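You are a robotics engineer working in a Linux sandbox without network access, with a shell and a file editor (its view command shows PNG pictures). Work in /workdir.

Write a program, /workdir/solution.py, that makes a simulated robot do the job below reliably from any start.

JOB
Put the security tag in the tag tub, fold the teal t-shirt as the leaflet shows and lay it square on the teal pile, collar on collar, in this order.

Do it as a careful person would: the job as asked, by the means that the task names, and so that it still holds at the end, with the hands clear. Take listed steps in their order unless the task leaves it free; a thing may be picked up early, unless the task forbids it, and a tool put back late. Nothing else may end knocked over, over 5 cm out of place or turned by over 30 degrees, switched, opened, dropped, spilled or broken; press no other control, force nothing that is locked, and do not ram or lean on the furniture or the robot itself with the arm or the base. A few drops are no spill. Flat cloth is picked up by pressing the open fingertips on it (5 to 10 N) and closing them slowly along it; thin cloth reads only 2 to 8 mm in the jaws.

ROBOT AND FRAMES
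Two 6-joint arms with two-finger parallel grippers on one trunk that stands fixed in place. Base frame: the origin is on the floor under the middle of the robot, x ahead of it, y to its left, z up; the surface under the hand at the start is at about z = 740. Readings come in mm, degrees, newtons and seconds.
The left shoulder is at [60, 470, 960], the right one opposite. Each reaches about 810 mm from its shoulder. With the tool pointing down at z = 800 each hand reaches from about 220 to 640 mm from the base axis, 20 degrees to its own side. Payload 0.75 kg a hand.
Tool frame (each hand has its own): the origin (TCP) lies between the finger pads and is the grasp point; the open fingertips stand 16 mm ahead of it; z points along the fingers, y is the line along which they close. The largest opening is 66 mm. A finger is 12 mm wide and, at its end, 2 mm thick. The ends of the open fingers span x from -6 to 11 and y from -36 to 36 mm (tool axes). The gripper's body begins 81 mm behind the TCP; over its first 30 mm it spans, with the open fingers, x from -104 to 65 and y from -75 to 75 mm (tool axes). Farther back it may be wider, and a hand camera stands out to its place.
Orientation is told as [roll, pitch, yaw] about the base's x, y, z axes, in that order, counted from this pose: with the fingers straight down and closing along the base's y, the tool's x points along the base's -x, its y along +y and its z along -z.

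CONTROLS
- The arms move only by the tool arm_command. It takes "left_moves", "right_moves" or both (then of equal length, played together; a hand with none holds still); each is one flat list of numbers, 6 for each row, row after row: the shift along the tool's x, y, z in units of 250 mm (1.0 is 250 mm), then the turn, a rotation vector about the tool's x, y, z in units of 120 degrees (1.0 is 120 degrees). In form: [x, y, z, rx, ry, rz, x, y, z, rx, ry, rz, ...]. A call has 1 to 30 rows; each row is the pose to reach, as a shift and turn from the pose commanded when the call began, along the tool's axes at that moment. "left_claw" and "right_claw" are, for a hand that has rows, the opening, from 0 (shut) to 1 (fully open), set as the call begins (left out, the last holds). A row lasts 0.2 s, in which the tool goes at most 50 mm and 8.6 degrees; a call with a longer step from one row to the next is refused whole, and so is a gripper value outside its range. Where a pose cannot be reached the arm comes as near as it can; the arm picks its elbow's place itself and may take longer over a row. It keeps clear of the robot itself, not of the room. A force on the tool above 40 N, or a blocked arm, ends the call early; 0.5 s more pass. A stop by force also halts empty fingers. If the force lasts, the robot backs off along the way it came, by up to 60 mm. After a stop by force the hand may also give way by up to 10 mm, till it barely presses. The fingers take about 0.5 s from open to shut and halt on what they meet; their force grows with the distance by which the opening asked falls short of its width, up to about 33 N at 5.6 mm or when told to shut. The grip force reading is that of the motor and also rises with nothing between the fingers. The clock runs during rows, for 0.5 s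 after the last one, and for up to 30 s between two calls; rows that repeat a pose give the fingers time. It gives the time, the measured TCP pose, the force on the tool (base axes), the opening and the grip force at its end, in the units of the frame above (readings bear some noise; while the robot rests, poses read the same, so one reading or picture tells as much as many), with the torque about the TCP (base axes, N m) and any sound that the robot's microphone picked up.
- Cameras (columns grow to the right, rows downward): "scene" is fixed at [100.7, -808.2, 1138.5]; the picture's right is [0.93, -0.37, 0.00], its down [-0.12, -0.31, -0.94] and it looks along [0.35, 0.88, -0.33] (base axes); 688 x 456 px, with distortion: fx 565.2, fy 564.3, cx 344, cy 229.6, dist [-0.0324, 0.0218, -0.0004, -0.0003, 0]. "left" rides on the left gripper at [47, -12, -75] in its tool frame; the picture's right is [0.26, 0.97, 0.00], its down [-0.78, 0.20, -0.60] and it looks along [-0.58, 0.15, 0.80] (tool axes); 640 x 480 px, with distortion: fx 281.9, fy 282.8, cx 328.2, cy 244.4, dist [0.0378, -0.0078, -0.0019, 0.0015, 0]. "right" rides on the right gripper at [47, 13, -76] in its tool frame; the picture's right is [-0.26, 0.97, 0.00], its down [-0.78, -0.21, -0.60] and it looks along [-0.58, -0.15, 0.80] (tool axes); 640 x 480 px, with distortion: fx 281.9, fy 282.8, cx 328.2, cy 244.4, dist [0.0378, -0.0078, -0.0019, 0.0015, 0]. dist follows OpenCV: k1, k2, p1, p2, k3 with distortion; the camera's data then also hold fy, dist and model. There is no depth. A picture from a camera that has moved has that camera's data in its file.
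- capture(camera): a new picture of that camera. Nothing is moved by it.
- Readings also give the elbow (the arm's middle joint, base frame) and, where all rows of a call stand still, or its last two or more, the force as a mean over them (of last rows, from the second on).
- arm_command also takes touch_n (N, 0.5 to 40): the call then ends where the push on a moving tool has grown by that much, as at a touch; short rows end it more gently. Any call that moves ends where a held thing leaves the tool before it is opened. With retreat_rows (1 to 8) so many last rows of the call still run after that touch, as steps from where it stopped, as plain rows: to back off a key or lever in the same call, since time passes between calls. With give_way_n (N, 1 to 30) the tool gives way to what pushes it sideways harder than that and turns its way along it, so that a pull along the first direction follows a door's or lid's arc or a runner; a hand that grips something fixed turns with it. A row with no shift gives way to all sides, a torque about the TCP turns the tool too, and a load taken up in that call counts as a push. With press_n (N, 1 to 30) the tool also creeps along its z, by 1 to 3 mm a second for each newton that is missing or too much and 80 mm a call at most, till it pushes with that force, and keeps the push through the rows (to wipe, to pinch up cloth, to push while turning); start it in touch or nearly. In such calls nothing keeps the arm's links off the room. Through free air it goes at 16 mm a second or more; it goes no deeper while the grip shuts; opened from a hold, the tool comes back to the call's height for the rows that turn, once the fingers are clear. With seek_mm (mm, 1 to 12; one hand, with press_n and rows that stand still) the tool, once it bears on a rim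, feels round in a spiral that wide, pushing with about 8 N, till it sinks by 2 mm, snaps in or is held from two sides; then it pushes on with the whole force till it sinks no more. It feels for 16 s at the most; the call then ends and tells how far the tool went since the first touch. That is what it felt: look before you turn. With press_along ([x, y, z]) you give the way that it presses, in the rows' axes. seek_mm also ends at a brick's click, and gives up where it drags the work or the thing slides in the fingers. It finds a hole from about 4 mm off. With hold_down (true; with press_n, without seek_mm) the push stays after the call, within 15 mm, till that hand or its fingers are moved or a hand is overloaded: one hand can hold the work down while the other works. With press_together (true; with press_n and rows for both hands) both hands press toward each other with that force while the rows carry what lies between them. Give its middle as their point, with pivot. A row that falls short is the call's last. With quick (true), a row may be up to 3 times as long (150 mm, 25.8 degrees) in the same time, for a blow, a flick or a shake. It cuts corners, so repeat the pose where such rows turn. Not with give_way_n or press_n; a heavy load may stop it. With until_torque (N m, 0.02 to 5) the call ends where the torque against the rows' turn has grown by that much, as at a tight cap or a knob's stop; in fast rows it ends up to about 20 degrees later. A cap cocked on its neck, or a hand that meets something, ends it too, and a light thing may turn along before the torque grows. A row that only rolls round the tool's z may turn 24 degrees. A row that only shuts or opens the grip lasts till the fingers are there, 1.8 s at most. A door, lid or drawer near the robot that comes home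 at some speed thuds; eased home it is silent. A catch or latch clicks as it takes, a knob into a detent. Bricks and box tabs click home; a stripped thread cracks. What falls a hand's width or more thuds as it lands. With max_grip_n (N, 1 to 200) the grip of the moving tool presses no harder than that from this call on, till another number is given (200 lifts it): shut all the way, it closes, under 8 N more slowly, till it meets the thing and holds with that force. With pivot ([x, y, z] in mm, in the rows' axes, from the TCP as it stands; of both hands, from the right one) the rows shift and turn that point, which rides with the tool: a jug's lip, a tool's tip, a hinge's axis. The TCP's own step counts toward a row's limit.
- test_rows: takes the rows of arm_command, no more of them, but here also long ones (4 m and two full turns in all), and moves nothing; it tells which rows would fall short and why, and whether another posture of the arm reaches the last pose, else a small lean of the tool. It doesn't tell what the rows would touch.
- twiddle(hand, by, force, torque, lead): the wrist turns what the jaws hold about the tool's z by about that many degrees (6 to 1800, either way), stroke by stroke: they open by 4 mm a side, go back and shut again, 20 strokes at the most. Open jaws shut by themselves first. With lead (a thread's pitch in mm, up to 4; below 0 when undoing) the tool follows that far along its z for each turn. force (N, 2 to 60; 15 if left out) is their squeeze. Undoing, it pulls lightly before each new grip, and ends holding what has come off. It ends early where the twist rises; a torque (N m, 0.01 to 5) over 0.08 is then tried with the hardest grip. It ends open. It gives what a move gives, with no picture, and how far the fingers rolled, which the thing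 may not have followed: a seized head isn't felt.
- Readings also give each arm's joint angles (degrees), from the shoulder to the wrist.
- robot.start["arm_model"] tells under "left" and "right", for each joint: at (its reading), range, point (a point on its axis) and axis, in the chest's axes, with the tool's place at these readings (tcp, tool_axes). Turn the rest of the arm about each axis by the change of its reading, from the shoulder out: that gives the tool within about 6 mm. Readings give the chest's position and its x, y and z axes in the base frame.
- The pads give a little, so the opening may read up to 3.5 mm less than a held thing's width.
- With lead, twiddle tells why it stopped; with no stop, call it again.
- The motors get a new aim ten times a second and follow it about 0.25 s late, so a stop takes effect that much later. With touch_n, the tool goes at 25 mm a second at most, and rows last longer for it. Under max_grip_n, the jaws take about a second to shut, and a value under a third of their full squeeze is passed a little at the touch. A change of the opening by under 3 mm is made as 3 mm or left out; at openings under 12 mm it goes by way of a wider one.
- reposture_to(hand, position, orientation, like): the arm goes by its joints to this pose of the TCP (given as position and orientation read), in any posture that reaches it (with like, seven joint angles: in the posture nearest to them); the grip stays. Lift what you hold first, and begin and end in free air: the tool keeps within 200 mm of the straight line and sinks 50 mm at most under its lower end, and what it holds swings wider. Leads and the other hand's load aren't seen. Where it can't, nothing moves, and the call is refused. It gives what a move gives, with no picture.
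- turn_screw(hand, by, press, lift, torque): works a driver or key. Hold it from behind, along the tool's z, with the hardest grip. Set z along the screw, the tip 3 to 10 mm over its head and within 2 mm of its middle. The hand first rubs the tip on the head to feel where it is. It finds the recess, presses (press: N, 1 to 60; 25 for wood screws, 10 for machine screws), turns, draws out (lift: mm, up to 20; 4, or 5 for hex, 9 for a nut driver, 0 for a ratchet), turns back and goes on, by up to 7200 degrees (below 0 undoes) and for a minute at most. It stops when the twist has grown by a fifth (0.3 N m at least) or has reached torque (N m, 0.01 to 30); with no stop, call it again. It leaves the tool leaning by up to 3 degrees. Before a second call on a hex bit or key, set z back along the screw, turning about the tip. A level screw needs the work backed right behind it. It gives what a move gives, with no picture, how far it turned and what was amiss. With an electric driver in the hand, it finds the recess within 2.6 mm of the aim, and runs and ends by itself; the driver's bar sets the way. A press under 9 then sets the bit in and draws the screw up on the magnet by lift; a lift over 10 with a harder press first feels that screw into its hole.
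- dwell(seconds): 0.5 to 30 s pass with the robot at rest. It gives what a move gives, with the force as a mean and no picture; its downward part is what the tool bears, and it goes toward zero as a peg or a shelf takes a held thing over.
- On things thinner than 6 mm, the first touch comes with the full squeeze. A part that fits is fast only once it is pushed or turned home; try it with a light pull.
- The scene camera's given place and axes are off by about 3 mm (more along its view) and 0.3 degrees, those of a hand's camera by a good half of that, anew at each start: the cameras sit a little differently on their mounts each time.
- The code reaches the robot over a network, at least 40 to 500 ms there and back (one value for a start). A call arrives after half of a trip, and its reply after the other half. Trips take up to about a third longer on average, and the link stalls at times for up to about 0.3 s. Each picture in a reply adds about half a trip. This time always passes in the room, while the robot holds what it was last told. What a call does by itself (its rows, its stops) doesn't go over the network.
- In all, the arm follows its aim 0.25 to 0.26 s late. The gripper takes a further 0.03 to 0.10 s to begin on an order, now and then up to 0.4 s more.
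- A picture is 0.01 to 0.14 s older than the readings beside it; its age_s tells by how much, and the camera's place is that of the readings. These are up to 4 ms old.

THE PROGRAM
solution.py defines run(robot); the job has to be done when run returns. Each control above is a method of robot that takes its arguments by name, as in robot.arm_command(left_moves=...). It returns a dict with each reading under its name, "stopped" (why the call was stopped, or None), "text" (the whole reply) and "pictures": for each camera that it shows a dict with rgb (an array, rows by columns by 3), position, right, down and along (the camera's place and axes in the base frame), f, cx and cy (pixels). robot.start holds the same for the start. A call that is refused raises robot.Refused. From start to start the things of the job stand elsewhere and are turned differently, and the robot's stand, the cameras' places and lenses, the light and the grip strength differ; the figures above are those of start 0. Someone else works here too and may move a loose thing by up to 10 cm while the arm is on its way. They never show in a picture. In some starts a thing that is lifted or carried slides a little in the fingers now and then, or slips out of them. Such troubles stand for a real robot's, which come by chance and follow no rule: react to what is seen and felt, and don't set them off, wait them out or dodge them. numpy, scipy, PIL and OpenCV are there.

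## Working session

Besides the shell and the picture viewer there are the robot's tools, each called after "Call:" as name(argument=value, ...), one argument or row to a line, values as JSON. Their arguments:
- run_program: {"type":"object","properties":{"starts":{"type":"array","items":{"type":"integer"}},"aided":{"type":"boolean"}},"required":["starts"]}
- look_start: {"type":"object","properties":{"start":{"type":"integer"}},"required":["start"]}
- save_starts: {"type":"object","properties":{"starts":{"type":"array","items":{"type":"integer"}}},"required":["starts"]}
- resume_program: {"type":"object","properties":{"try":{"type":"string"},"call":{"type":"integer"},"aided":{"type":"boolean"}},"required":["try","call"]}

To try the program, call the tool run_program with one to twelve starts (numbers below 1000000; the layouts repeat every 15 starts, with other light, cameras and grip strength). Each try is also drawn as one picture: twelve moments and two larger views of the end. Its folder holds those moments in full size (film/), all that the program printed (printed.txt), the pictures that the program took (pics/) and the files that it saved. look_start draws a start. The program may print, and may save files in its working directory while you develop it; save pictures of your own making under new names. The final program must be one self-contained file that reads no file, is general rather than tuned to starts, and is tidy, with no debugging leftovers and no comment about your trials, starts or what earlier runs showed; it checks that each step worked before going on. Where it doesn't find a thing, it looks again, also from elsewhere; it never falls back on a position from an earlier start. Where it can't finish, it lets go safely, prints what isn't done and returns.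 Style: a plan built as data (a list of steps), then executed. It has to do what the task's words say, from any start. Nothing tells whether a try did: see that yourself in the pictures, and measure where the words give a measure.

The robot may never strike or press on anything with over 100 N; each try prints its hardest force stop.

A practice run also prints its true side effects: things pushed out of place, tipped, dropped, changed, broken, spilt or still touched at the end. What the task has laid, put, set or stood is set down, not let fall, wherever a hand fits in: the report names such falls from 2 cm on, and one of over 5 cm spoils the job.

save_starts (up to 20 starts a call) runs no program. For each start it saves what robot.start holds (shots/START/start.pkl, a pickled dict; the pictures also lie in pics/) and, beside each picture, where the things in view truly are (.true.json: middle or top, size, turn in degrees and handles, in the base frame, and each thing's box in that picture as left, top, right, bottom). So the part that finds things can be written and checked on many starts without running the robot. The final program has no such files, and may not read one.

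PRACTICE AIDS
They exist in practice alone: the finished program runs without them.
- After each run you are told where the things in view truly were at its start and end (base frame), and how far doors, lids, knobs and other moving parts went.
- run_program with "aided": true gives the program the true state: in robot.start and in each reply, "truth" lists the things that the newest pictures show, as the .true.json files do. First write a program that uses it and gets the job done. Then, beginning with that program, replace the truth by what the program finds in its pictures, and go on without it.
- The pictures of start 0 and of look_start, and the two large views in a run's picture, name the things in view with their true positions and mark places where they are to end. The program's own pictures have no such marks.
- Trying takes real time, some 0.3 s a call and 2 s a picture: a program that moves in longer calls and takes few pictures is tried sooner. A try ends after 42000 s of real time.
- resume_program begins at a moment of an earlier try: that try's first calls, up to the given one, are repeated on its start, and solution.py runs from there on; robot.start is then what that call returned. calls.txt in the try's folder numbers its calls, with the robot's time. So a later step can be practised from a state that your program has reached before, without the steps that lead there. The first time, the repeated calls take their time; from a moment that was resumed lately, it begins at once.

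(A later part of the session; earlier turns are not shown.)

```bash
cd /workdir; ls; ls dev runs; cat dev/lib0.py; cat dev/e3.py
```

```text
dev
pics
runs
shots
solution.py
start0
dev:
ba0.pkl
ba0.py
ba1.py
camerr.py
e1.py
e2.py
e3.py
geo.py
kin.py
lag.py
lib0.py
m0.png
m1.png
m2.png
m3.png
m4.png
mont.py
o.py
o2.py
o3.py
seg.py
sheet.py
tr.py
z.png
z.py

runs:
002_start0
003_start0
004_start0
004_start11
004_start4
004_start9
import numpy as np, cv2, pickle, time
from scipy.spatial.transform import Rotation as Rot
R0=np.diag([-1.,1.,-1.])
H=('left','right')
def ori(r=0,p=0,y=0): return Rot.from_euler('xyz',[r,p,y],degrees=True).as_matrix()@R0
def rpy(R): return Rot.from_matrix(R@R0).as_euler('xyz',degrees=True)
np.set_printoptions(precision=1,suppress=True,linewidth=200)
class Bot:
    def __init__(s,robot):
        s.r=robot; s.last=robot.start; s.log=[]; s.n=0
        s.cmd={h:s.pose(h) for h in H}
        s.t0=time.time()
    def pose(s,h): return np.array(s.last[h+'_position'],float), ori(*s.last[h+'_orientation'])
    def note(s,tag,rep):
        s.last={**s.last,**rep}
        s.n+=1
        d={k:v for k,v in rep.items() if k!='pictures'}
        d['tag']=tag; d['cmd']=dict(s.cmd); d['pics']={c:{k:v for k,v in p.items()} for c,p in rep.get('pictures',{}).items()}
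        s.log.append(d)
    def show(s,tag,hs):
        L=s.last
        for h in hs:
            p,R=s.pose(h)
            print(f"{s.n:3d} t={L['time']:.1f} w={time.time()-s.t0:.0f} {tag} {h[0]} p={p} o={np.array(L[h+'_orientation'])} dp={p-s.cmd[h][0]} dr={np.degrees(Rot.from_matrix(R@s.cmd[h][1].T).as_rotvec())} F={np.array(L[h+'_ft_force'])} g={L[h+'_grip_width']} gf={L[h+'_finger_force']} {str(L['stopped'])[:60] if L['stopped'] else ''}",flush=True)
    def rows(s,paths,tag='',claw=None,**kw):
        args=dict(kw)
        for h,pp in paths.items():
            p0,Rc=s.cmd[h]; fl=[]
            for p,R in pp:
                fl+=list(Rc.T@(np.array(p)-p0)/250)+list(np.degrees(Rot.from_matrix(Rc.T@R).as_rotvec())/120)
            args[h+'_moves']=[float(x) for x in fl]
            if claw is not None:
                c=claw.get(h) if isinstance(claw,dict) else claw
                if c is not None: args[h+'_claw']=float(c)
        off={h:s.pose(h)[0]-s.cmd[h][0] for h in paths}
        rep=s.r.arm_command(**args)
        for h,pp in paths.items(): s.cmd[h]=(np.array(pp[-1][0],float),pp[-1][1])
        s.note(tag,rep); s.show(tag,paths)
        short='out of reach' in rep['text']
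        if short: print([l for l in rep['text'].split('\n') if 'out of reach' in l])
        if rep['stopped'] or 'press_n' in kw or short:
            for h in paths: s.cmd[h]=(s.pose(h)[0]-off[h],s.pose(h)[1] if short else s.cmd[h][1])
        return rep
    def path(s,ways,tag='',step=40,turn=8,claw=None,hold=0,**kw):
        hs=list(ways); n=len(ways[hs[0]]); out={h:[] for h in hs}; cur={h:s.cmd[h] for h in hs}
        for i in range(n):
            k=1; seg={}
            for h in hs:
                p,R=ways[h][i]; R=cur[h][1] if R is None else R; p=np.array(p,float)
                rv=Rot.from_matrix(R@cur[h][1].T).as_rotvec()
                seg[h]=(p,R,rv)
                k=max(k,int(np.ceil(np.linalg.norm(p-cur[h][0])/step)),int(np.ceil(np.degrees(np.linalg.norm(rv))/turn)))
            for h in hs:
                p,R,rv=seg[h]
                for j in range(1,k+1): out[h].append((cur[h][0]+(p-cur[h][0])*j/k,Rot.from_rotvec(rv*j/k).as_matrix()@cur[h][1]))
                cur[h]=(p,R)
        for h in hs: out[h]+=[out[h][-1]]*hold
        N=len(out[hs[0]])
        for a in range(0,N,30):
            rep=s.rows({h:out[h][a:a+30] for h in hs},tag,claw,**kw)
            if rep['stopped']: break
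        return rep
    def go(s,tag='',**kw):
        ways={h:[kw.pop(h)] for h in H if h in kw}
        return s.path(ways,tag,**kw)
    def still(s,hs,n,tag='',**kw): return s.rows({h:[s.cmd[h]]*n for h in hs},tag,**kw)
    def cap(s,*cams,tag=''):
        for c in cams:
            rep=s.r.capture(camera=c); s.note('cap '+c+' '+tag,rep)
        print(f"{s.n:3d} cap {cams} {tag} w={time.time()-s.t0:.0f}")
        return rep
    def shirt(s):
        for t in s.last.get('truth',[]):
            if t['name']=='teal t-shirt':
                print('SHIRT',t['own_corners'],'neck',t['neck'],'top',t['top_z'],'open',t['lies_open']); return t
    def save(s):
        pickle.dump(s.log,open('log.pkl','wb'))
SH={'left':np.array([60.,470,960]),'right':np.array([60.,-470,960])}
L1,L2,L3,BEND=305.9,300.,200.,11.3
def ik(h,p,R):
    w=np.array(p)-R[:,2]*L3-SH[h]
    az=np.arctan2(w[1],w[0]); r=np.hypot(w[0],w[1]); d=np.linalg.norm(w)
    c1=(L1*L1+d*d-L2*L2)/(2*L1*d); c2=(L2*L2+d*d-L1*L1)/(2*L2*d)
    if c1>1: return None
    base=np.arctan2(r,w[2]); a1=base-np.arccos(c1); a2=base+np.arccos(c2)
    j2=np.degrees(a1)-BEND; j4=np.degrees(a2)-j2
    f=np.array([np.sin(a2)*np.cos(az),np.sin(a2)*np.sin(az),np.cos(a2)])
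    j6=np.degrees(np.arccos(np.clip(f@R[:,2],-1,1)))
    return np.degrees(az),j2,j4,j6
def okay(h,p,R):
    q=ik(h,p,R); return q is not None and q[1]<67 and 25<q[2]<174 and q[3]<121
def azim(h,p): return np.degrees(np.arctan2(p[1]-SH[h][1],p[0]-SH[h][0]))
def lean(h,p,yaw,least=0):
    a=np.radians(azim(h,p)); ax=np.array([np.sin(a),-np.cos(a),0])
    for t in np.arange(least,80,1.):
        R=Rot.from_rotvec(ax*np.radians(t)).as_matrix()@ori(0,0,yaw)
        if okay(h,p,R): return R
    raise Exception(f'unreachable {h} {p}')
def pitched(h,p,yaw,least=0):
    for t in np.arange(least,60,1.):
        for sg in (1,-1):
            R=ori(0,-t*sg,yaw)
            if okay(h,p,R): return R
    raise Exception(f'unreachable {h} {p}')
def run(robot):
    b=Bot(robot)
    try:
        def both(p,r,**kw):
            return b.go('v',left=(p,ori(*r)),right=((p[0],-p[1],p[2]),ori(-r[0],r[1],-r[2])),**kw)
        for p,r in [((260,200,1130),(0,0,0)),((400,200,1130),(0,12,0)),((380,300,1120),(0,0,-90)),((330,150,1000),(0,0,-20)),((450,200,920),(0,-10,-35)),((330,330,900),(0,0,-90)),((480,330,900),(0,0,-170)),((400,250,950),(0,0,-90))]:
            both(p,r,hold=1); b.cap('left','right')
        both((300,300,950),(0,0,0))
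        for yaw in (0,-90,90,-170):
            for x in (260,240,220,200,180,160):
                p0,Rc=b.cmd['left']; fl=[]
                for p,R in [((300,300,950),ori(0,0,yaw)),((300,200,756),ori(0,0,yaw)),((x,200,756),ori(0,0,yaw))]:
                    fl+=list(Rc.T@(np.array(p)-p0)/250)+list(np.degrees(Rot.from_matrix(Rc.T@R).as_rotvec())/120)
                print('TEST',yaw,x,robot.test_rows(left_moves=[float(v) for v in fl])['text'].replace('\n',' | ')[:200])
        P=np.array([450,560,0.])
        b.go('v',left=(P+[0,0,900],ori(0,0,0)),claw=0.5)
        b.go('v',left=(P+[0,0,770],None),step=30)
        for z in (760,754,748,742,736,730):
            b.go('down',left=(P+[0,0,z],None),step=10,hold=2); print(b.last['left_mean force'])
        b.go('v',left=(P+[0,0,850],None),step=30)
        b.go('v',left=(P+[0,0,775],None),step=30)
        b.still(['left'],6,'press',press_n=6)
        b.still(['left'],2,'still')
        b.still(['left'],2,'shut',press_n=6,claw=0)
        b.go('v',left=(P+[0,0,850],None),step=30)
        b.go('v',left=(P+[0,0,800],None),step=30)
    finally: b.save()
```

```bash
cd /workdir; cat dev/geo.py dev/seg.py dev/kin.py dev/lag.py dev/sheet.py
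```

```text
import pickle, numpy as np, cv2, json
def K(p): return np.array([[p['f'],0,p['cx']],[0,p['fy'],p['cy']],[0,0,1.]])
def RT(p): return np.array([p['right'],p['down'],p['along']],float), np.array(p['position'],float)
def proj(p,X,R=None,t=None):
    R0,t0=RT(p)
    R=R0 if R is None else R; t=t0 if t is None else t
    c=(np.asarray(X,float)-t)@R.T
    z=np.maximum(c[...,2],1e-3)
    x=c[...,0]/z; y=c[...,1]/z
    k1,k2,p1,p2,k3=p['dist']; r2=np.minimum(x*x+y*y,4)
    d=1+k1*r2+k2*r2*r2
    xd=x*d+2*p1*x*y+p2*(r2+2*x*x); yd=y*d+p1*(r2+2*y*y)+2*p2*x*y
    return np.stack([p['f']*xd+p['cx'],p['fy']*yd+p['cy']],-1)
def ortho(p,z=742,x0=100,x1=900,y0=-650,y1=650,s=1.,R=None,t=None):
    xs=np.arange(x1,x0,-1/s); ys=np.arange(y1,y0,-1/s)
    X,Y=np.meshgrid(xs,ys,indexing='ij')
    uv=proj(p,np.stack([X,Y,np.full_like(X,z)],-1),R,t).astype(np.float32)
    return cv2.remap(p['rgb'],uv[...,0],uv[...,1],cv2.INTER_LINEAR)
def start(i): return pickle.load(open(f'/workdir/shots/{i}/start.pkl','rb'))
def truth(i): return json.load(open(f'/workdir/shots/{i}/pics/000_scene.true.json'))['things']
import numpy as np, cv2
def classes(p):
    im=cv2.GaussianBlur(p['rgb'].astype(np.float32),(0,0),0.8)
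    r,g,b=im[...,0],im[...,1],im[...,2]; s=r+g+b
    c=((g+b)/2-r)/(s+30)
    teal=(c>0.06)&(g>b*0.85)&(g>75)
    table=(c<-0.05)&(r>90)&(b>0.55*g)&(g>0.55*r)
    return c,teal,table
def edges(p):
    c,teal,table=classes(p)
    k=np.ones((3,3),np.uint8)
    teal=cv2.morphologyEx(teal.astype(np.uint8),cv2.MORPH_OPEN,k)
    table=cv2.morphologyEx(table.astype(np.uint8),cv2.MORPH_OPEN,k)
    cs,_=cv2.findContours(teal,cv2.RETR_LIST,cv2.CHAIN_APPROX_NONE)
    if not cs: return np.zeros((0,2)),np.zeros((0,2))
    pts=np.vstack([x[:,0] for x in cs if len(x)>30] or [np.zeros((0,2),int)])
    cb=cv2.GaussianBlur(c,(0,0),1.5)
    gx=cv2.Sobel(cb,cv2.CV_32F,1,0); gy=cv2.Sobel(cb,cv2.CV_32F,0,1)
    n=-np.stack([gx[pts[:,1],pts[:,0]],gy[pts[:,1],pts[:,0]]],1); n/=np.linalg.norm(n,axis=1,keepdims=True)+1e-9
    def samp(a,q,mode=cv2.INTER_LINEAR): return cv2.remap(a,q[...,0].astype(np.float32),q[...,1].astype(np.float32),mode,borderValue=0)
    ts=np.arange(-4,6.01,0.5)
    q=pts[:,None]+n[:,None]*ts[None,:,None]
    ok=samp(teal,q,cv2.INTER_NEAREST)[:,0].astype(bool)&samp(table,q,cv2.INTER_NEAREST)[:,-1].astype(bool)&samp(table,q,cv2.INTER_NEAREST)[:,-3].astype(bool)
    pr=samp(c,q); f=np.clip((pr-pr[:,-1:])/(pr[:,:1]-pr[:,-1:]+1e-9),0,1)
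    t=ts[0]+(f.sum(1)-0.5)*0.5
    return (pts+n*t[:,None])[ok],n[ok]
def rays(p,uv):
    K=np.array([[p['f'],0,p['cx']],[0,p['fy'],p['cy']],[0,0,1.]])
    xy=cv2.undistortPoints(np.asarray(uv,float).reshape(-1,1,2),K,np.array(p['dist'],float)).reshape(-1,2)
    return np.c_[xy,np.ones(len(xy))]
import numpy as np
from scipy.spatial.transform import Rotation as Rot
R0=np.diag([-1.,1.,-1.])
SH={'left':np.array([60.,470,960]),'right':np.array([60.,-470,960])}
L1,L2,L3,BEND=305.9,300.,200.,11.3
def ik(h,p,R):
    w=np.array(p)-R[:,2]*L3-SH[h]
    az=np.arctan2(w[1],w[0]); r=np.hypot(w[0],w[1]); d=np.linalg.norm(w)
    c1=(L1*L1+d*d-L2*L2)/(2*L1*d); c2=(L2*L2+d*d-L1*L1)/(2*L2*d)
    if c1>1: return None
    base=np.arctan2(r,w[2]); a1=base-np.arccos(c1); a2=base+np.arccos(c2)
    j2=np.degrees(a1)-BEND; j4=np.degrees(a2)-j2
    f=np.array([np.sin(a2)*np.cos(az),np.sin(a2)*np.sin(az),np.cos(a2)])
    j6=np.degrees(np.arccos(np.clip(f@R[:,2],-1,1)))
    return np.degrees(az),j2,j4,j6
if __name__=='__main__':
    import pickle
    for d in pickle.load(open('/workdir/runs/002_start0/log.pkl','rb'))[::4]:
        for h in SH:
            if h+'_position' in d:
                R=Rot.from_euler('xyz',d[h+'_orientation'],degrees=True).as_matrix()@R0
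                print(h,np.round(ik(h,d[h+'_position'],R) or [0],1),d[h+'_joint angles'])
    for z in [752,800,850,900,1000,1100,1200,1250]:
        out=[]
        for t in [0,10,20,30,45,60,75,90]:
            R=Rot.from_euler('y',-t,degrees=True).as_matrix()@R0
            ok=[r for r in range(100,850,5) if (q:=ik('left',[60+r,470,z],R)) and q[1]<68 and q[2]>25 and q[2]<176 and q[3]<124]
            out.append(f'{t}:{min(ok)}-{max(ok)}' if ok else '-')
        print(z,out)
import sys,pickle; sys.path.insert(0,'dev')
from kin import *
np.set_printoptions(precision=2,suppress=True,linewidth=200)
def rz(a): c,s=np.cos(a),np.sin(a); return np.array([[c,-s,0],[s,c,0],[0,0,1]])
def ry(a): c,s=np.cos(a),np.sin(a); return np.array([[c,0,s],[0,1,0],[-s,0,c]])
def ik6(h,p,R):
    w=np.array(p)-R[:,2]*L3-SH[h]
    az=np.arctan2(w[1],w[0]); r=np.hypot(w[0],w[1]); d=np.linalg.norm(w)
    c1=(L1*L1+d*d-L2*L2)/(2*L1*d); c2=(L2*L2+d*d-L1*L1)/(2*L2*d)
    base=np.arctan2(r,w[2]); a1=base-np.arccos(min(c1,1)); a2=base+np.arccos(min(c2,1))
    M=(rz(az)@ry(a2)).T@R
    return np.degrees([az,a1-np.radians(BEND),a2-a1+np.radians(BEND),np.arctan2(M[1,2],M[0,2]),np.arccos(M[2,2]),np.arctan2(M[2,1],-M[2,0])])
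if __name__=='__main__':
  for st in [0,4,9,11]:
    L=[d for d in pickle.load(open(f'runs/004_start{st}/log.pkl','rb')) if 'left_position' in d][:11]
    for h in ['left','right']:
        Q=[];E=[]
        for d in L[:11 if h=='left' else 9]:
            R=Rot.from_euler('xyz',d[h+'_orientation'],degrees=True).as_matrix()@R0
            q=ik6(h,d[h+'_position'],R); Q.append(q); E.append(q-ik6(h,*d['cmd'][h]))
            if st==0 and h=='left': print(q,d[h+'_joint angles'],E[-1])
        Q=np.array(Q);E=np.array(E)[1:]; S=np.sign(np.diff(Q,axis=0))*(np.abs(np.diff(Q,axis=0))>1.5)
        o=[np.linalg.lstsq(np.c_[S[S[:,j]!=0,j],np.ones((S[:,j]!=0).sum())],E[S[:,j]!=0,j],rcond=None)[0] for j in range(6)]
        print(st,h,'lag',np.array(o)[:,0],'bias',np.array(o)[:,1])
import sys,glob,cv2,numpy as np,os
d=sorted(glob.glob(f'/workdir/runs/{int(sys.argv[1]):03d}_*'))[0]
fs=sorted(glob.glob(d+'/pics/*.png'))
sel=sys.argv[2] if len(sys.argv)>2 else '3:'
if ':' in sel: fs=eval(f'fs[{sel}]')
else: fs=[fs[int(i)] for i in sel.split(',')]
cols=int(sys.argv[3]) if len(sys.argv)>3 else 4
W=int(sys.argv[4]) if len(sys.argv)>4 else 400
ims=[]
for f in fs:
    im=cv2.imread(f)
    if 'scene' not in f: im=im[::-1,::-1]
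    im=cv2.resize(im,(W,W*3//4),interpolation=cv2.INTER_AREA).copy()
    cv2.putText(im,os.path.basename(f)[:-4],(3,14),0,0.5,(0,0,255),1); ims.append(im)
while len(ims)%cols: ims.append(ims[0]*0)
cv2.imwrite('/workdir/dev/z.png',np.vstack([np.hstack(ims[i:i+cols]) for i in range(0,len(ims),cols)]))
print(d,len(fs))
```

View /workdir/start0/pics/000_scene.png

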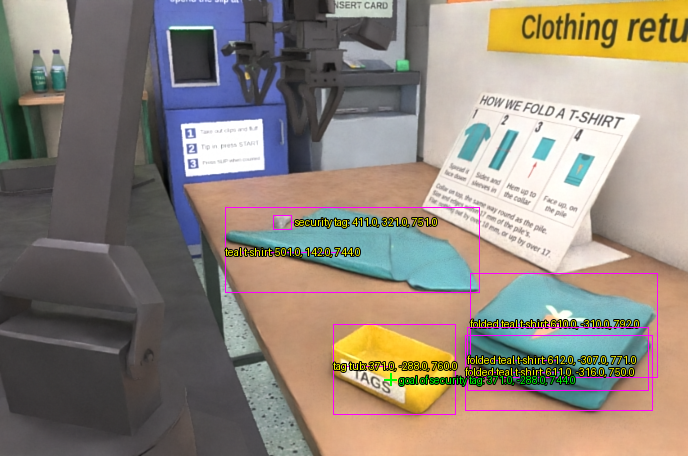

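```bash
cd /workdir; ls runs/004_start0/pics | head -50; cat dev/o2.py; cat dev/ba0.py; cat dev/ba1.py; python -c "
import json
for t in json.load(open('shots/0/pics/000_scene.true.json'))['things']: print(t)"
```

```text
000_left.json
000_left.png
000_right.json
000_right.png
000_scene.json
000_scene.png
002_left.json
002_left.png
003_right.json
003_right.png
005_left.json
005_left.png
006_right.json
006_right.png
009_left.json
009_left.png
010_right.json
010_right.png
013_left.json
013_left.png
014_right.json
014_right.png
016_left.json
016_left.png
017_right.json
017_right.png
020_left.json
020_left.png
021_right.json
021_right.png
023_left.json
023_left.png
024_right.json
024_right.png
027_left.json
027_left.png
028_right.json
028_right.png
import sys; sys.path.insert(0,'dev')
from geo import *
st=int(sys.argv[1]); ims=[]
L=pickle.load(open(f'runs/004_start{st}/log.pkl','rb'))
T=truth(st)
for d in L:
    for c,p in d['pics'].items():
        sc=0.42
        im=ortho(p,s=sc,x0=100,x1=800,y0=-560,y1=560)[:,:,::-1].copy()
        for t in T:
            pts=t.get('own_corners',[])+([t['neck']] if 'neck' in t else [])+([t['centre']] if 'centre' in t and 'tag' in t['name'] else [])
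            for q in pts: cv2.circle(im,(int((560-q[1])*sc),int((800-q[0])*sc)),2,(0,0,255),-1)
        ims.append(im)
cv2.imwrite('dev/z.png',np.vstack([np.hstack(ims[i:i+4]) for i in range(0,16,4)]))
import sys; sys.path.insert(0,'dev')
from geo import *; from seg import *
from scipy.optimize import least_squares
from scipy.spatial.transform import Rotation as Rot
np.set_printoptions(precision=1,suppress=True,linewidth=200)
V=np.array([(532,388,742),(620,282,742),(665,205,742),(674,200,742),(665,175,742),(666,147,742),(674,118,742),(690,96,742),(683,88,742),(662,5,742),(609,-124,742),(517,-88,742),(521,-52,742),(505,-53,749),(390,106,750),(276,265,750),(294,305,746),(365,275,744),(478,290,742),(458,323,742)],float)
def key(st):
    t=[t for t in truth(st) if 'own_corners' in t][0]; return np.array(t['own_corners'][1:]+[t['neck']])[:,:2]
def rigid(A,B):
    a,b=A-A.mean(0),B-B.mean(0); th=np.arctan2((a[:,0]*b[:,1]-a[:,1]*b[:,0]).sum(),(a*b).sum())
    R=np.array([[np.cos(th),-np.sin(th)],[np.sin(th),np.cos(th)]]); return R,B.mean(0)-R@A.mean(0)
def place(V,st,c={}):
    if st not in c: c[st]=rigid(key(0),key(st))
    R,t=c[st]; return np.c_[V[:,:2]@R.T+t,V[:,2]]
def dist(v,W,x):
    R=Rot.from_rotvec(np.radians(x[:3])).as_matrix(); Rc=v['R']@R.T; t=v['t']+x[3:]
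    c=(W-t)@Rc.T; u=c[:,:2]/np.maximum(c[:,2:],1); A=u; B=np.roll(u,-1,0); d=B-A
    P=v['e'][:,None,:2]-A[None]; s=np.clip((P*d).sum(-1)/(d*d).sum(-1),0,1); r=P-s[...,None]*d
    D=np.linalg.norm(r,axis=-1); j=D.argmin(1); i=np.arange(len(j))
    return D[i,j]*np.sign(P[i,j,0]*d[j,1]-P[i,j,1]*d[j,0])*v['f']
views=[]
def add(st,c,p,q):
    uv,n=edges(p); R,t=RT(p); e=rays(p,uv); w=e@R; g=t+w*((743-t[2])/w[:,2:])
    W=place(V,st); near=np.array([cv2.pointPolygonTest(W[:,:2].astype(np.float32),(float(a),float(b)),True) for a,b in g[:,:2]])>-70
    e=e[near&(w[:,2]<0)]
    if len(e)>150: views.append(dict(st=st,c=c,R=R,t=t,e=e[::max(1,len(e)//150)],f=p['f'],q=q,x=np.zeros(6),n=len(e)))
for st in [0,4,9,11]:
    L=pickle.load(open(f'runs/004_start{st}/log.pkl','rb'))
    for d in L:
        if 'left_position' in d: last=d
        for c,p in d['pics'].items(): add(st,c,p,{k[len(c)+1:]:v for k,v in last.items() if k.startswith(c+'_')})
for st in range(15): add(st,'scene',start(st)['pictures']['scene'],None)
def fit(v,sc):
    W=place(V,v['st']); sg=np.array([4,4,4,15,15,15.]) if v['c']!='scene' else np.array([.3,.3,.3,3,3,3.])
    def f(x):
        d=dist(v,W,x); return np.r_[np.sign(d)*sc*np.sqrt(np.log1p((d/sc)**2)),x/sg]
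    r=least_squares(f,v['x']); v['x']=r.x; v['rms']=np.median(np.abs(dist(v,W,r.x))); v['cov']=np.linalg.pinv(r.jac.T@r.jac)
if __name__=='__main__':
    for v in views:
        for sc in (15,4,1.5): fit(v,sc)
    anchors=[0,5,7,10,16]; V0=V.copy()
    for it in range(6):
        def f(y):
            U=V.copy(); U[:,:2]=y.reshape(-1,2); d=np.concatenate([dist(v,place(U,v['st']),v['x']) for v in views])
            return np.r_[np.sign(d)*np.sqrt(np.log1p(d**2)),(U-V0)[anchors,:2].ravel()*5,(U-V0)[:,:2].ravel()/5]
        V[:,:2]=least_squares(f,V[:,:2].ravel(),max_nfev=4).x.reshape(-1,2)
        for v in views: fit(v,1.)
    print(V.round(1).tolist())
    pickle.dump((V,views),open('dev/ba0.pkl','wb'))
    for v in views:
        if v['c']=='scene' or np.sqrt(np.diag(v['cov']))[:3].max()>0.6: continue
        p=np.array(v['q']['position']); R=Rot.from_rotvec(np.radians(v['x'][:3])).as_matrix()
        print(v['st'],v['c'][0],p.round(),round(v['q']['orientation'][2]),'rot',v['x'][:3],'dTCP',R@(p-v['t'])+v['t']+v['x'][3:]-p,'sd',np.sqrt(np.diag(v['cov']))[[0,3]],round(v['rms'],2))
import sys; sys.path.insert(0,'dev')
from ba0 import *
import ba0
from kin import SH,L1,L2,L3,R0
V,views=pickle.load(open('dev/ba0.pkl','rb'))
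def screws(h,q):
    p=np.array(q['position']); R=Rot.from_euler('xyz',q['orientation'],degrees=True).as_matrix()@R0
    w=p-R[:,2]*L3; e=np.array(q['elbow']); s=SH[h]
    a=w-s; a[2]=0; a/=np.linalg.norm(a); t=np.array([-a[1],a[0],0]); f=(w-e)/np.linalg.norm(w-e)
    n=np.cross(f,R[:,2]); n/=np.linalg.norm(n)
    return p,R,[(np.array([0,0,1.]),s),(t,s),(t,e),(f,w),(n,w),(R[:,2],w)]
def pose(v,y,mode):
    p,Rt,S=v['S']; R=np.eye(3); t=np.zeros(3)
    for (ax,pt),d in zip(S,y[:6]):
        Q=Rot.from_rotvec(ax*np.radians(d)).as_matrix(); t=t+R@(pt-Q@pt); R=R@Q
    if mode=='tcp': t=p-R@p
    if mode=='base': R=Rot.from_rotvec(np.radians(y[:3])).as_matrix(); t=p-R@p
    t=t+y[12:15]
    dp=R@p+t-p
    c=R@(v['t']+Rt@y[9:12])+t; R=R@Rot.from_rotvec(np.radians(Rt@y[6:9])).as_matrix()
    return np.r_[np.degrees(Rot.from_matrix(R).as_rotvec()),c-v['t']],dp
def grow(V,g):
    d=np.roll(V,-1,0)[:,:2]-V[:,:2]; d/=np.linalg.norm(d,axis=1,keepdims=True); n=np.c_[-d[:,1],d[:,0]]; m=n+np.roll(n,1,0); m/= (1+(n*np.roll(n,1,0)).sum(1))[:,None]
    U=V.copy(); U[:,:2]+=m*g; return U
for mode in ['joint','tcp','base']:
  for st in [0,4,9,11]:
    for h in ['left','right']:
        vs=[v for v in views if v['st']==st and v['c']==h and v['rms']<0.6]
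        for v in vs: v['S']=screws(h,v['q'])
        sg=np.r_[[3]*6,[.2]*3,[1.5]*3,[5 if mode!='joint' else .1]*3,3,.01]
        def res(y):
            U=grow(V,y[15]); c=U[:,:2].mean(0); U[:,:2]=c+(U[:,:2]-c)*(1+y[16]); W=place(U,st)
            return [dist(v,W,pose(v,y,mode)[0]) for v in vs]
        y=np.zeros(17)
        y=least_squares(lambda y:np.r_[np.concatenate([(pose(v,y,mode)[0]-v['x'])/[.5,.5,.5,5,5,5] for v in vs]),y/sg],y).x
        for sc in (3,1):
            def f(y):
                d=np.concatenate(res(y)); return np.r_[np.sign(d)*sc*np.sqrt(np.log1p((d/sc)**2)),y/sg*3]
            y=least_squares(f,y,max_nfev=15).x
        print(mode,st,h[0],y[:6],y[12:16],round(y[16],3),'med',np.round([np.median(np.abs(d)) for d in res(y)],1),'dp',np.mean([pose(v,y,mode)[1] for v in vs],0),np.std([pose(v,y,mode)[1] for v in vs],0),flush=True)
{'name': 'security tag', 'centre': [411.0, 321.0, 751.0], 'size': [60.0, 25.0, 23.0], 'yaw': -129.0, 'tilt': 0, 'foot_top_z': [740.0, 763.0], 'box': [273, 215, 291, 229]}
{'name': 'tag tub', 'top': [371.0, -288.0, 744.0], 'size': [124.0, 74.0], 'yaw': -61.0}
{'name': 'teal t-shirt', 'centre': [501.0, 142.0, 744.0], 'corners': [[690.0, 96.0, 742.0], [532.0, 388.0, 742.0], [276.0, 265.0, 751.0], [609.0, -124.0, 743.0]], 'top_z': 758.0, 'own_corners': [[294.0, 305.0, 745.0], [593.0, 162.0, 747.0], [618.0, -115.0, 743.0], [543.0, 382.0, 741.0]], 'lies_open': 0.75, 'neck': [666.0, 147.0, 742.0], 'box': [225, 207, 479, 292]}
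{'name': 'tag tub', 'centre': [371.0, -288.0, 760.0], 'size': [130.0, 80.0, 40.0], 'yaw': -61.0, 'tilt': 0, 'foot_top_z': [740.0, 780.0], 'box': [333, 324, 455, 414]}
{'name': 'folded teal t-shirt', 'centre': [610.0, -310.0, 792.0], 'size': [189.0, 229.0, 21.0], 'yaw': -62.0, 'tilt': 0, 'foot_top_z': [782.0, 802.0], 'box': [470, 273, 657, 377]}
{'name': 'folded teal t-shirt', 'centre': [612.0, -307.0, 771.0], 'size': [189.0, 229.0, 21.0], 'yaw': -61.0, 'tilt': 0, 'foot_top_z': [758.0, 783.0], 'box': [467, 327, 648, 390]}
{'name': 'folded teal t-shirt', 'centre': [611.0, -316.0, 750.0], 'size': [189.0, 229.0, 21.0], 'yaw': -64.0, 'tilt': 0, 'foot_top_z': [738.0, 762.0], 'box': [465, 335, 652, 410]}
```

```bash
cd /workdir; python dev/sheet.py 4 3:19 4 400
```

```text
/workdir/runs/004_start0 16
```

View /workdir/dev/z.png

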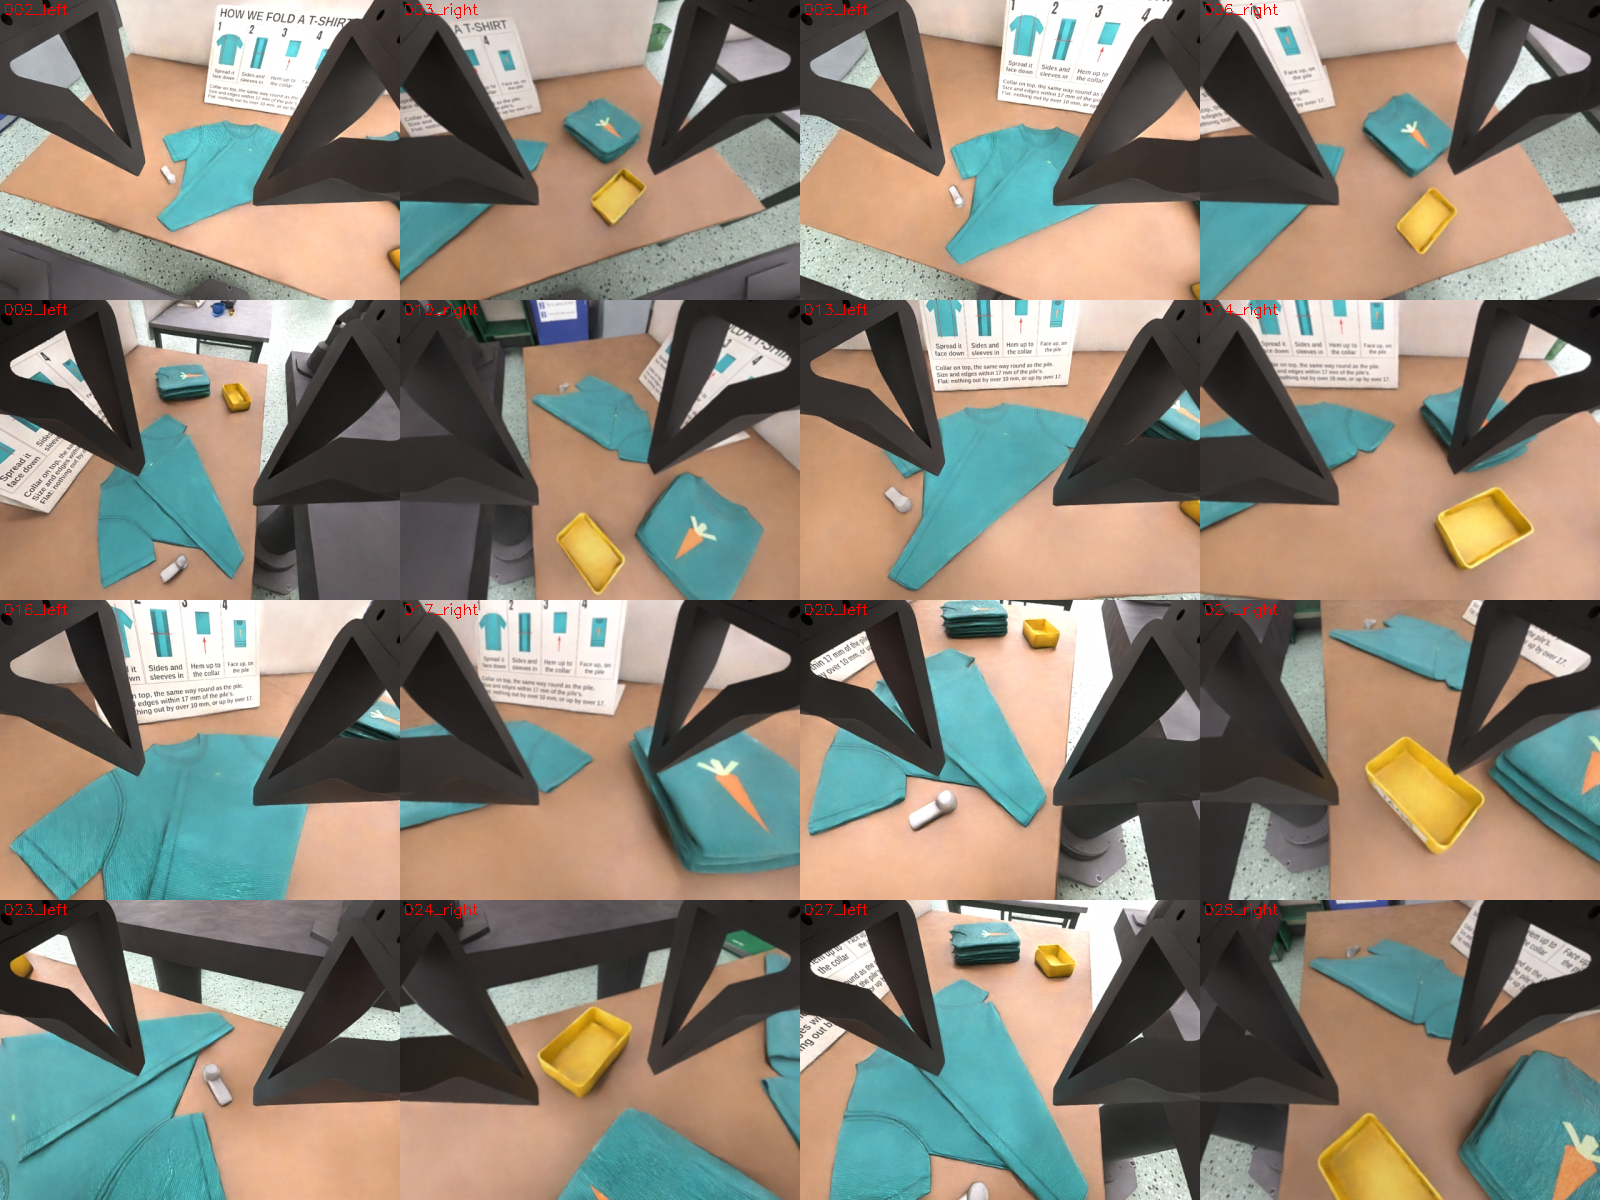

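```bash
cd /workdir; grep -E "down|press|still|shut| v " runs/004_start0/printed.txt | tail -16 | cut -c1-190; echo; cut -c1-190 runs/003_start0/printed.txt | grep -v "^SHIRT" | head -24; python -c "
import pickle
L=pickle.load(open('runs/003_start0/log.pkl','rb'))
for d in L:
    if d['tag'] in('shut','close','pinch'): print(d['text'][:1500]); print(d.keys()); break
"
```

```text
 25 t=30.4 w=60 v r p=[ 301.9 -298.8  949.4] o=[0.4 0.1 0.2] dp=[ 1.9  1.2 -0.6] dr=[0.4 0.1 0.2] F=[7.9 3.5 0.1] g=66.0 gf=0.0 
 26 t=39.2 w=69 v l p=[447.3 555.8 898.4] o=[-0.8  0.1  0.1] dp=[-2.7 -4.2 -1.6] dr=[-0.8  0.1  0.1] F=[-9.5 -2.1 -0.9] g=33.0 gf=0.1 
 27 t=41.0 w=70 v l p=[453.4 557.4 772.8] o=[-0.7 -0.6  0.2] dp=[ 3.4 -2.6  2.8] dr=[-0.7 -0.6  0.2] F=[1.4 0.3 2.8] g=33.0 gf=0.0 
 28 t=42.4 w=71 down l p=[453.4 557.2 761.9] o=[-0.6 -0.6  0.3] dp=[ 3.4 -2.8  1.9] dr=[-0.6 -0.6  0.3] F=[ 1.5 -0.5  3.5] g=33.0 gf=0.1 
 29 t=43.8 w=72 down l p=[453.3 557.6 756.8] o=[-0.6 -0.7  0.3] dp=[ 3.3 -2.4  2.8] dr=[-0.6 -0.7  0.3] F=[0.8 0.9 4.7] g=33.0 gf=0.4 
 30 t=45.1 w=73 down l p=[453.5 557.8 756.5] o=[-0.6 -0.7  0.3] dp=[ 3.5 -2.2  8.5] dr=[-0.6 -0.7  0.3] F=[-3.3 -1.4 16.9] g=33.0 gf=0.1 
 31 t=46.5 w=74 down l p=[453.6 557.6 756.2] o=[-0.6 -0.8  0.3] dp=[ 3.6 -2.4 14.2] dr=[-0.6 -0.8  0.3] F=[-12.7  -1.6  30. ] g=32.8 gf=0.1 
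 32 t=47.8 w=75 down l p=[453.3 557.3 756.7] o=[-0.7 -0.7  0.4] dp=[ 3.3 -2.7 20.7] dr=[-0.7 -0.7  0.4] F=[-0.9 -0.5  4.6] g=32.9 gf=0.0 stopped in row 3 (left hand): the force on the tool p
 33 t=49.4 w=77 down l p=[453.6 557.7 756.2] o=[-0.7 -0.8  0.4] dp=[ 3.6 -2.3 26.2] dr=[-0.7 -0.8  0.4] F=[-15.9  -3.7  27.7] g=32.7 gf=0.1 
 34 t=50.9 w=78 v l p=[448.8 556.6 855.3] o=[-1.1  0.3  0.1] dp=[-1.2 -3.4  5.3] dr=[-1.1  0.3  0.1] F=[ 0.6 -0.1 -4.6] g=33.0 gf=0.0 
 35 t=52.3 w=79 v l p=[455.9 559.2 794.1] o=[-0.5 -1.4  0.3] dp=[ 5.9 -0.8 19.1] dr=[-0.5 -1.4  0.3] F=[ 0.  -0.3  4. ] g=33.0 gf=0.1 
 36 t=54.3 w=81 press l p=[456.7 559.4 776.3] o=[-0.5 -1.5  0.4] dp=[ 6.7 -0.6  1.3] dr=[-0.5 -1.5  0.4] F=[1.3 1.2 4.1] g=33.0 gf=0.0 
 37 t=55.5 w=82 still l p=[456.8 559.4 776.2] o=[-0.5 -1.5  0.4] dp=[ 6.  -0.8 19. ] dr=[-0.5 -1.5  0.4] F=[0.8 0.1 3.2] g=33.0 gf=0.1 
 38 t=56.8 w=83 shut l p=[456.3 559.6 771.4] o=[-0.4 -1.6  0.3] dp=[ 5.5 -0.6 14.2] dr=[-0.4 -1.6  0.3] F=[ 0.2 -0.2  3.5] g=0.0 gf=25.5 
 39 t=58.4 w=85 v l p=[447.8 557.1 856. ] o=[-0.8  0.1  0.1] dp=[-2.2 -2.9  6. ] dr=[-0.8  0.1  0.1] F=[ 0.1  0.2 -5.1] g=0.0 gf=26.1 
 40 t=59.6 w=85 v l p=[454.9 559.2 819.1] o=[-0.3 -1.6  0.2] dp=[ 4.9 -0.8 19.1] dr=[-0.3 -1.6  0.2] F=[1.7 0.2 3.3] g=0.0 gf=26.0 

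  1 t=2.1 w=1 v l p=[556.6 146.8 899.2] o=[ -0.1 -11.5 -32.8] dp=[-3.4 -0.2 -0.8] dr=[0.2 0.5 0.2] F=[-14.6   8.7  -1.5] g=33.0 gf=0.0 
  1 t=2.1 w=1 v r p=[ 329.9 -197.9  999.1] o=[  0.  -19.7  49.8] dp=[-0.1  2.1 -0.9] dr=[-0.2  0.2 -0.2] F=[5.8 7.1 2.4] g=66.0 gf=0.0 
  2 cap ('left',)  w=4
  3 t=4.5 w=5 v l p=[561.4 144.  794.9] o=[ -0.1 -12.3 -32.8] dp=[ 1.4 -3.   4.9] dr=[-0.2 -0.2  0.2] F=[ 1.3 -1.2  3.4] g=33.0 gf=0.0 
  4 cap ('left',)  w=8
  5 t=6.1 w=9 v l p=[561.5 144.  774.6] o=[ -0.2 -12.3 -32.8] dp=[ 1.5 -3.   4.6] dr=[-0.3 -0.1  0.2] F=[-0.5 -1.1  2.8] g=33.0 gf=0.0 
  6 t=8.0 w=20 press l p=[564.  142.7 759.9] o=[ -0.2 -12.3 -32.8] dp=[  4.   -4.3 -10.1] dr=[-0.3 -0.1  0.2] F=[-12.1   7.7   8.3] g=32.9 gf=0.0 
  7 cap ('left',)  w=26
  8 t=15.6 w=147 shut l p=[566.6 142.2 759.9] o=[  0.  -12.7 -32.9] dp=[ 4.1 -3.5  4.6] dr=[-0.4 -0.6  0.1] F=[-11.8   8.5   8.2] g=5.1 gf=6.6 
  9 cap ('left',)  w=154
 10 t=17.6 w=192 lift l p=[549.3 139.  791.8] o=[  0.1 -10.8 -32.9] dp=[ -0.7   2.  -18.2] dr=[0.7 1.  0.1] F=[ 14.9 -10.4  -5.7] g=4.7 gf=5.5 
 13 cap ('left', 'scene', 'right')  w=222
 14 t=21.6 w=250 unfold l p=[442.8  48.7 879.8] o=[  0.8 -10.4 -33.2] dp=[ -2.2   1.7 -20.2] dr=[ 1.5  0.9 -0. ] F=[ 6.7 -5.7 -4.3] g=4.6 gf=5.6 
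 15 cap ('scene',)  w=256
 16 t=25.4 w=284 unfold l p=[315.5 -50.1 765.3] o=[ -5.3 -10.1 -32.6] dp=[ 3.5  4.9 -6.7] dr=[ 0.9 -0.4  0. ] F=[-5.2 12.   3.1] g=4.7 gf=5.0 
 18 cap ('left', 'scene')  w=297
 19 t=27.8 w=312 open l p=[314.5 -52.3 766.2] o=[ -5.4 -10.1 -32.6] dp=[ 2.5  2.7 -5.8] dr=[ 0.8 -0.4 -0. ] F=[-3.2  8.9  3.1] g=39.7 gf=0.1 
 20 t=29.8 w=324 up l p=[312.2 -48.5 825.8] o=[ -4.5  -8.7 -32.7] dp=[  0.2   6.5 -24.2] dr=[2.3 0.3 0. ] F=[ 1.   0.1 -6.7] g=39.7 gf=0.1 
 21 t=32.9 w=326 up2 l p=[ 378.1  248.2 1136.2] o=[  0.4 -14.1 -20.3] dp=[ -1.9  -1.8 -13.8] dr=[ 0.7  0.7 -0.2] F=[ 0.  -0.8 -4.8] g=65.7 gf=0.1 
 21 t=32.9 w=326 up2 r p=[ 350.4  -84.  1100.6] o=[ -0.1 -14.8  20.1] dp=[ 0.4 -4.   0.6] dr=[-0.2  0.2  0.1] F=[-5.4 -9.7 -5.8] g=66.0 gf=0.0 
 24 cap ('left', 'right', 'scene')  w=334
time: 15.6
left_position: [566.6, 142.2, 759.9]
left_orientation: [0.0, -12.7, -32.9]
left_ft_force: [-11.8, 8.5, 8.2]
left_mean force: [-12.16, 7.77, 9.47]
left_wrist_torque: [-0.13, -0.01, 0.05]
left_grip_width: 5.1
left_finger_force: 6.6
left_joint angles: [32.9, 57.1, 0.0, 56.2, 0.0, 54.1, 0.0]
left_elbow: [299.0, 316.1, 1072.9]
right_position: [329.7, -198.7, 998.5]
right_orientation: [0.1, -19.7, 49.9]
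right_ft_force: [6.3, 7.0, 2.3]
right_mean force: [5.97, 7.45, 1.58]
right_wrist_torque: [-0.15, 0.08, -0.11]
right_grip_width: 66.0
right_finger_force: 0.1
right_joint angles: [44.1, -6.3, 0.0, 111.4, 2.5, 55.4, -6.9]
right_elbow: [78.9, -452.0, 1265.0]
left joints allow a turn about the tool's z of: [170.0, -170.0]
chest position: [-0.1, -0.0, 960.0]
chest axes: [[1.0, 0.0, 0.0002], [0.0, 1.0, 0.0], [-0.0002, 0.0, 1.0]]
dict_keys(['stopped', 'text', 'time', 'left_position', 'left_orientation', 'left_ft_force', 'left_mean force', 'left_wrist_torque', 'left_grip_width', 'left_finger_force', 'left_joint angles', 'left_elbow', 'right_position', 'right_orientation', 'right_ft_force', 'right_mean force', 'right_wrist_torque', 'right_grip_width', 'right_finger_force', 'right_joint angles', 'right_elbow', "left joints allow a turn about the tool's z of", 'chest position', 'chest axes', 'truth', 'tag', 'cmd', 'pics'])
```

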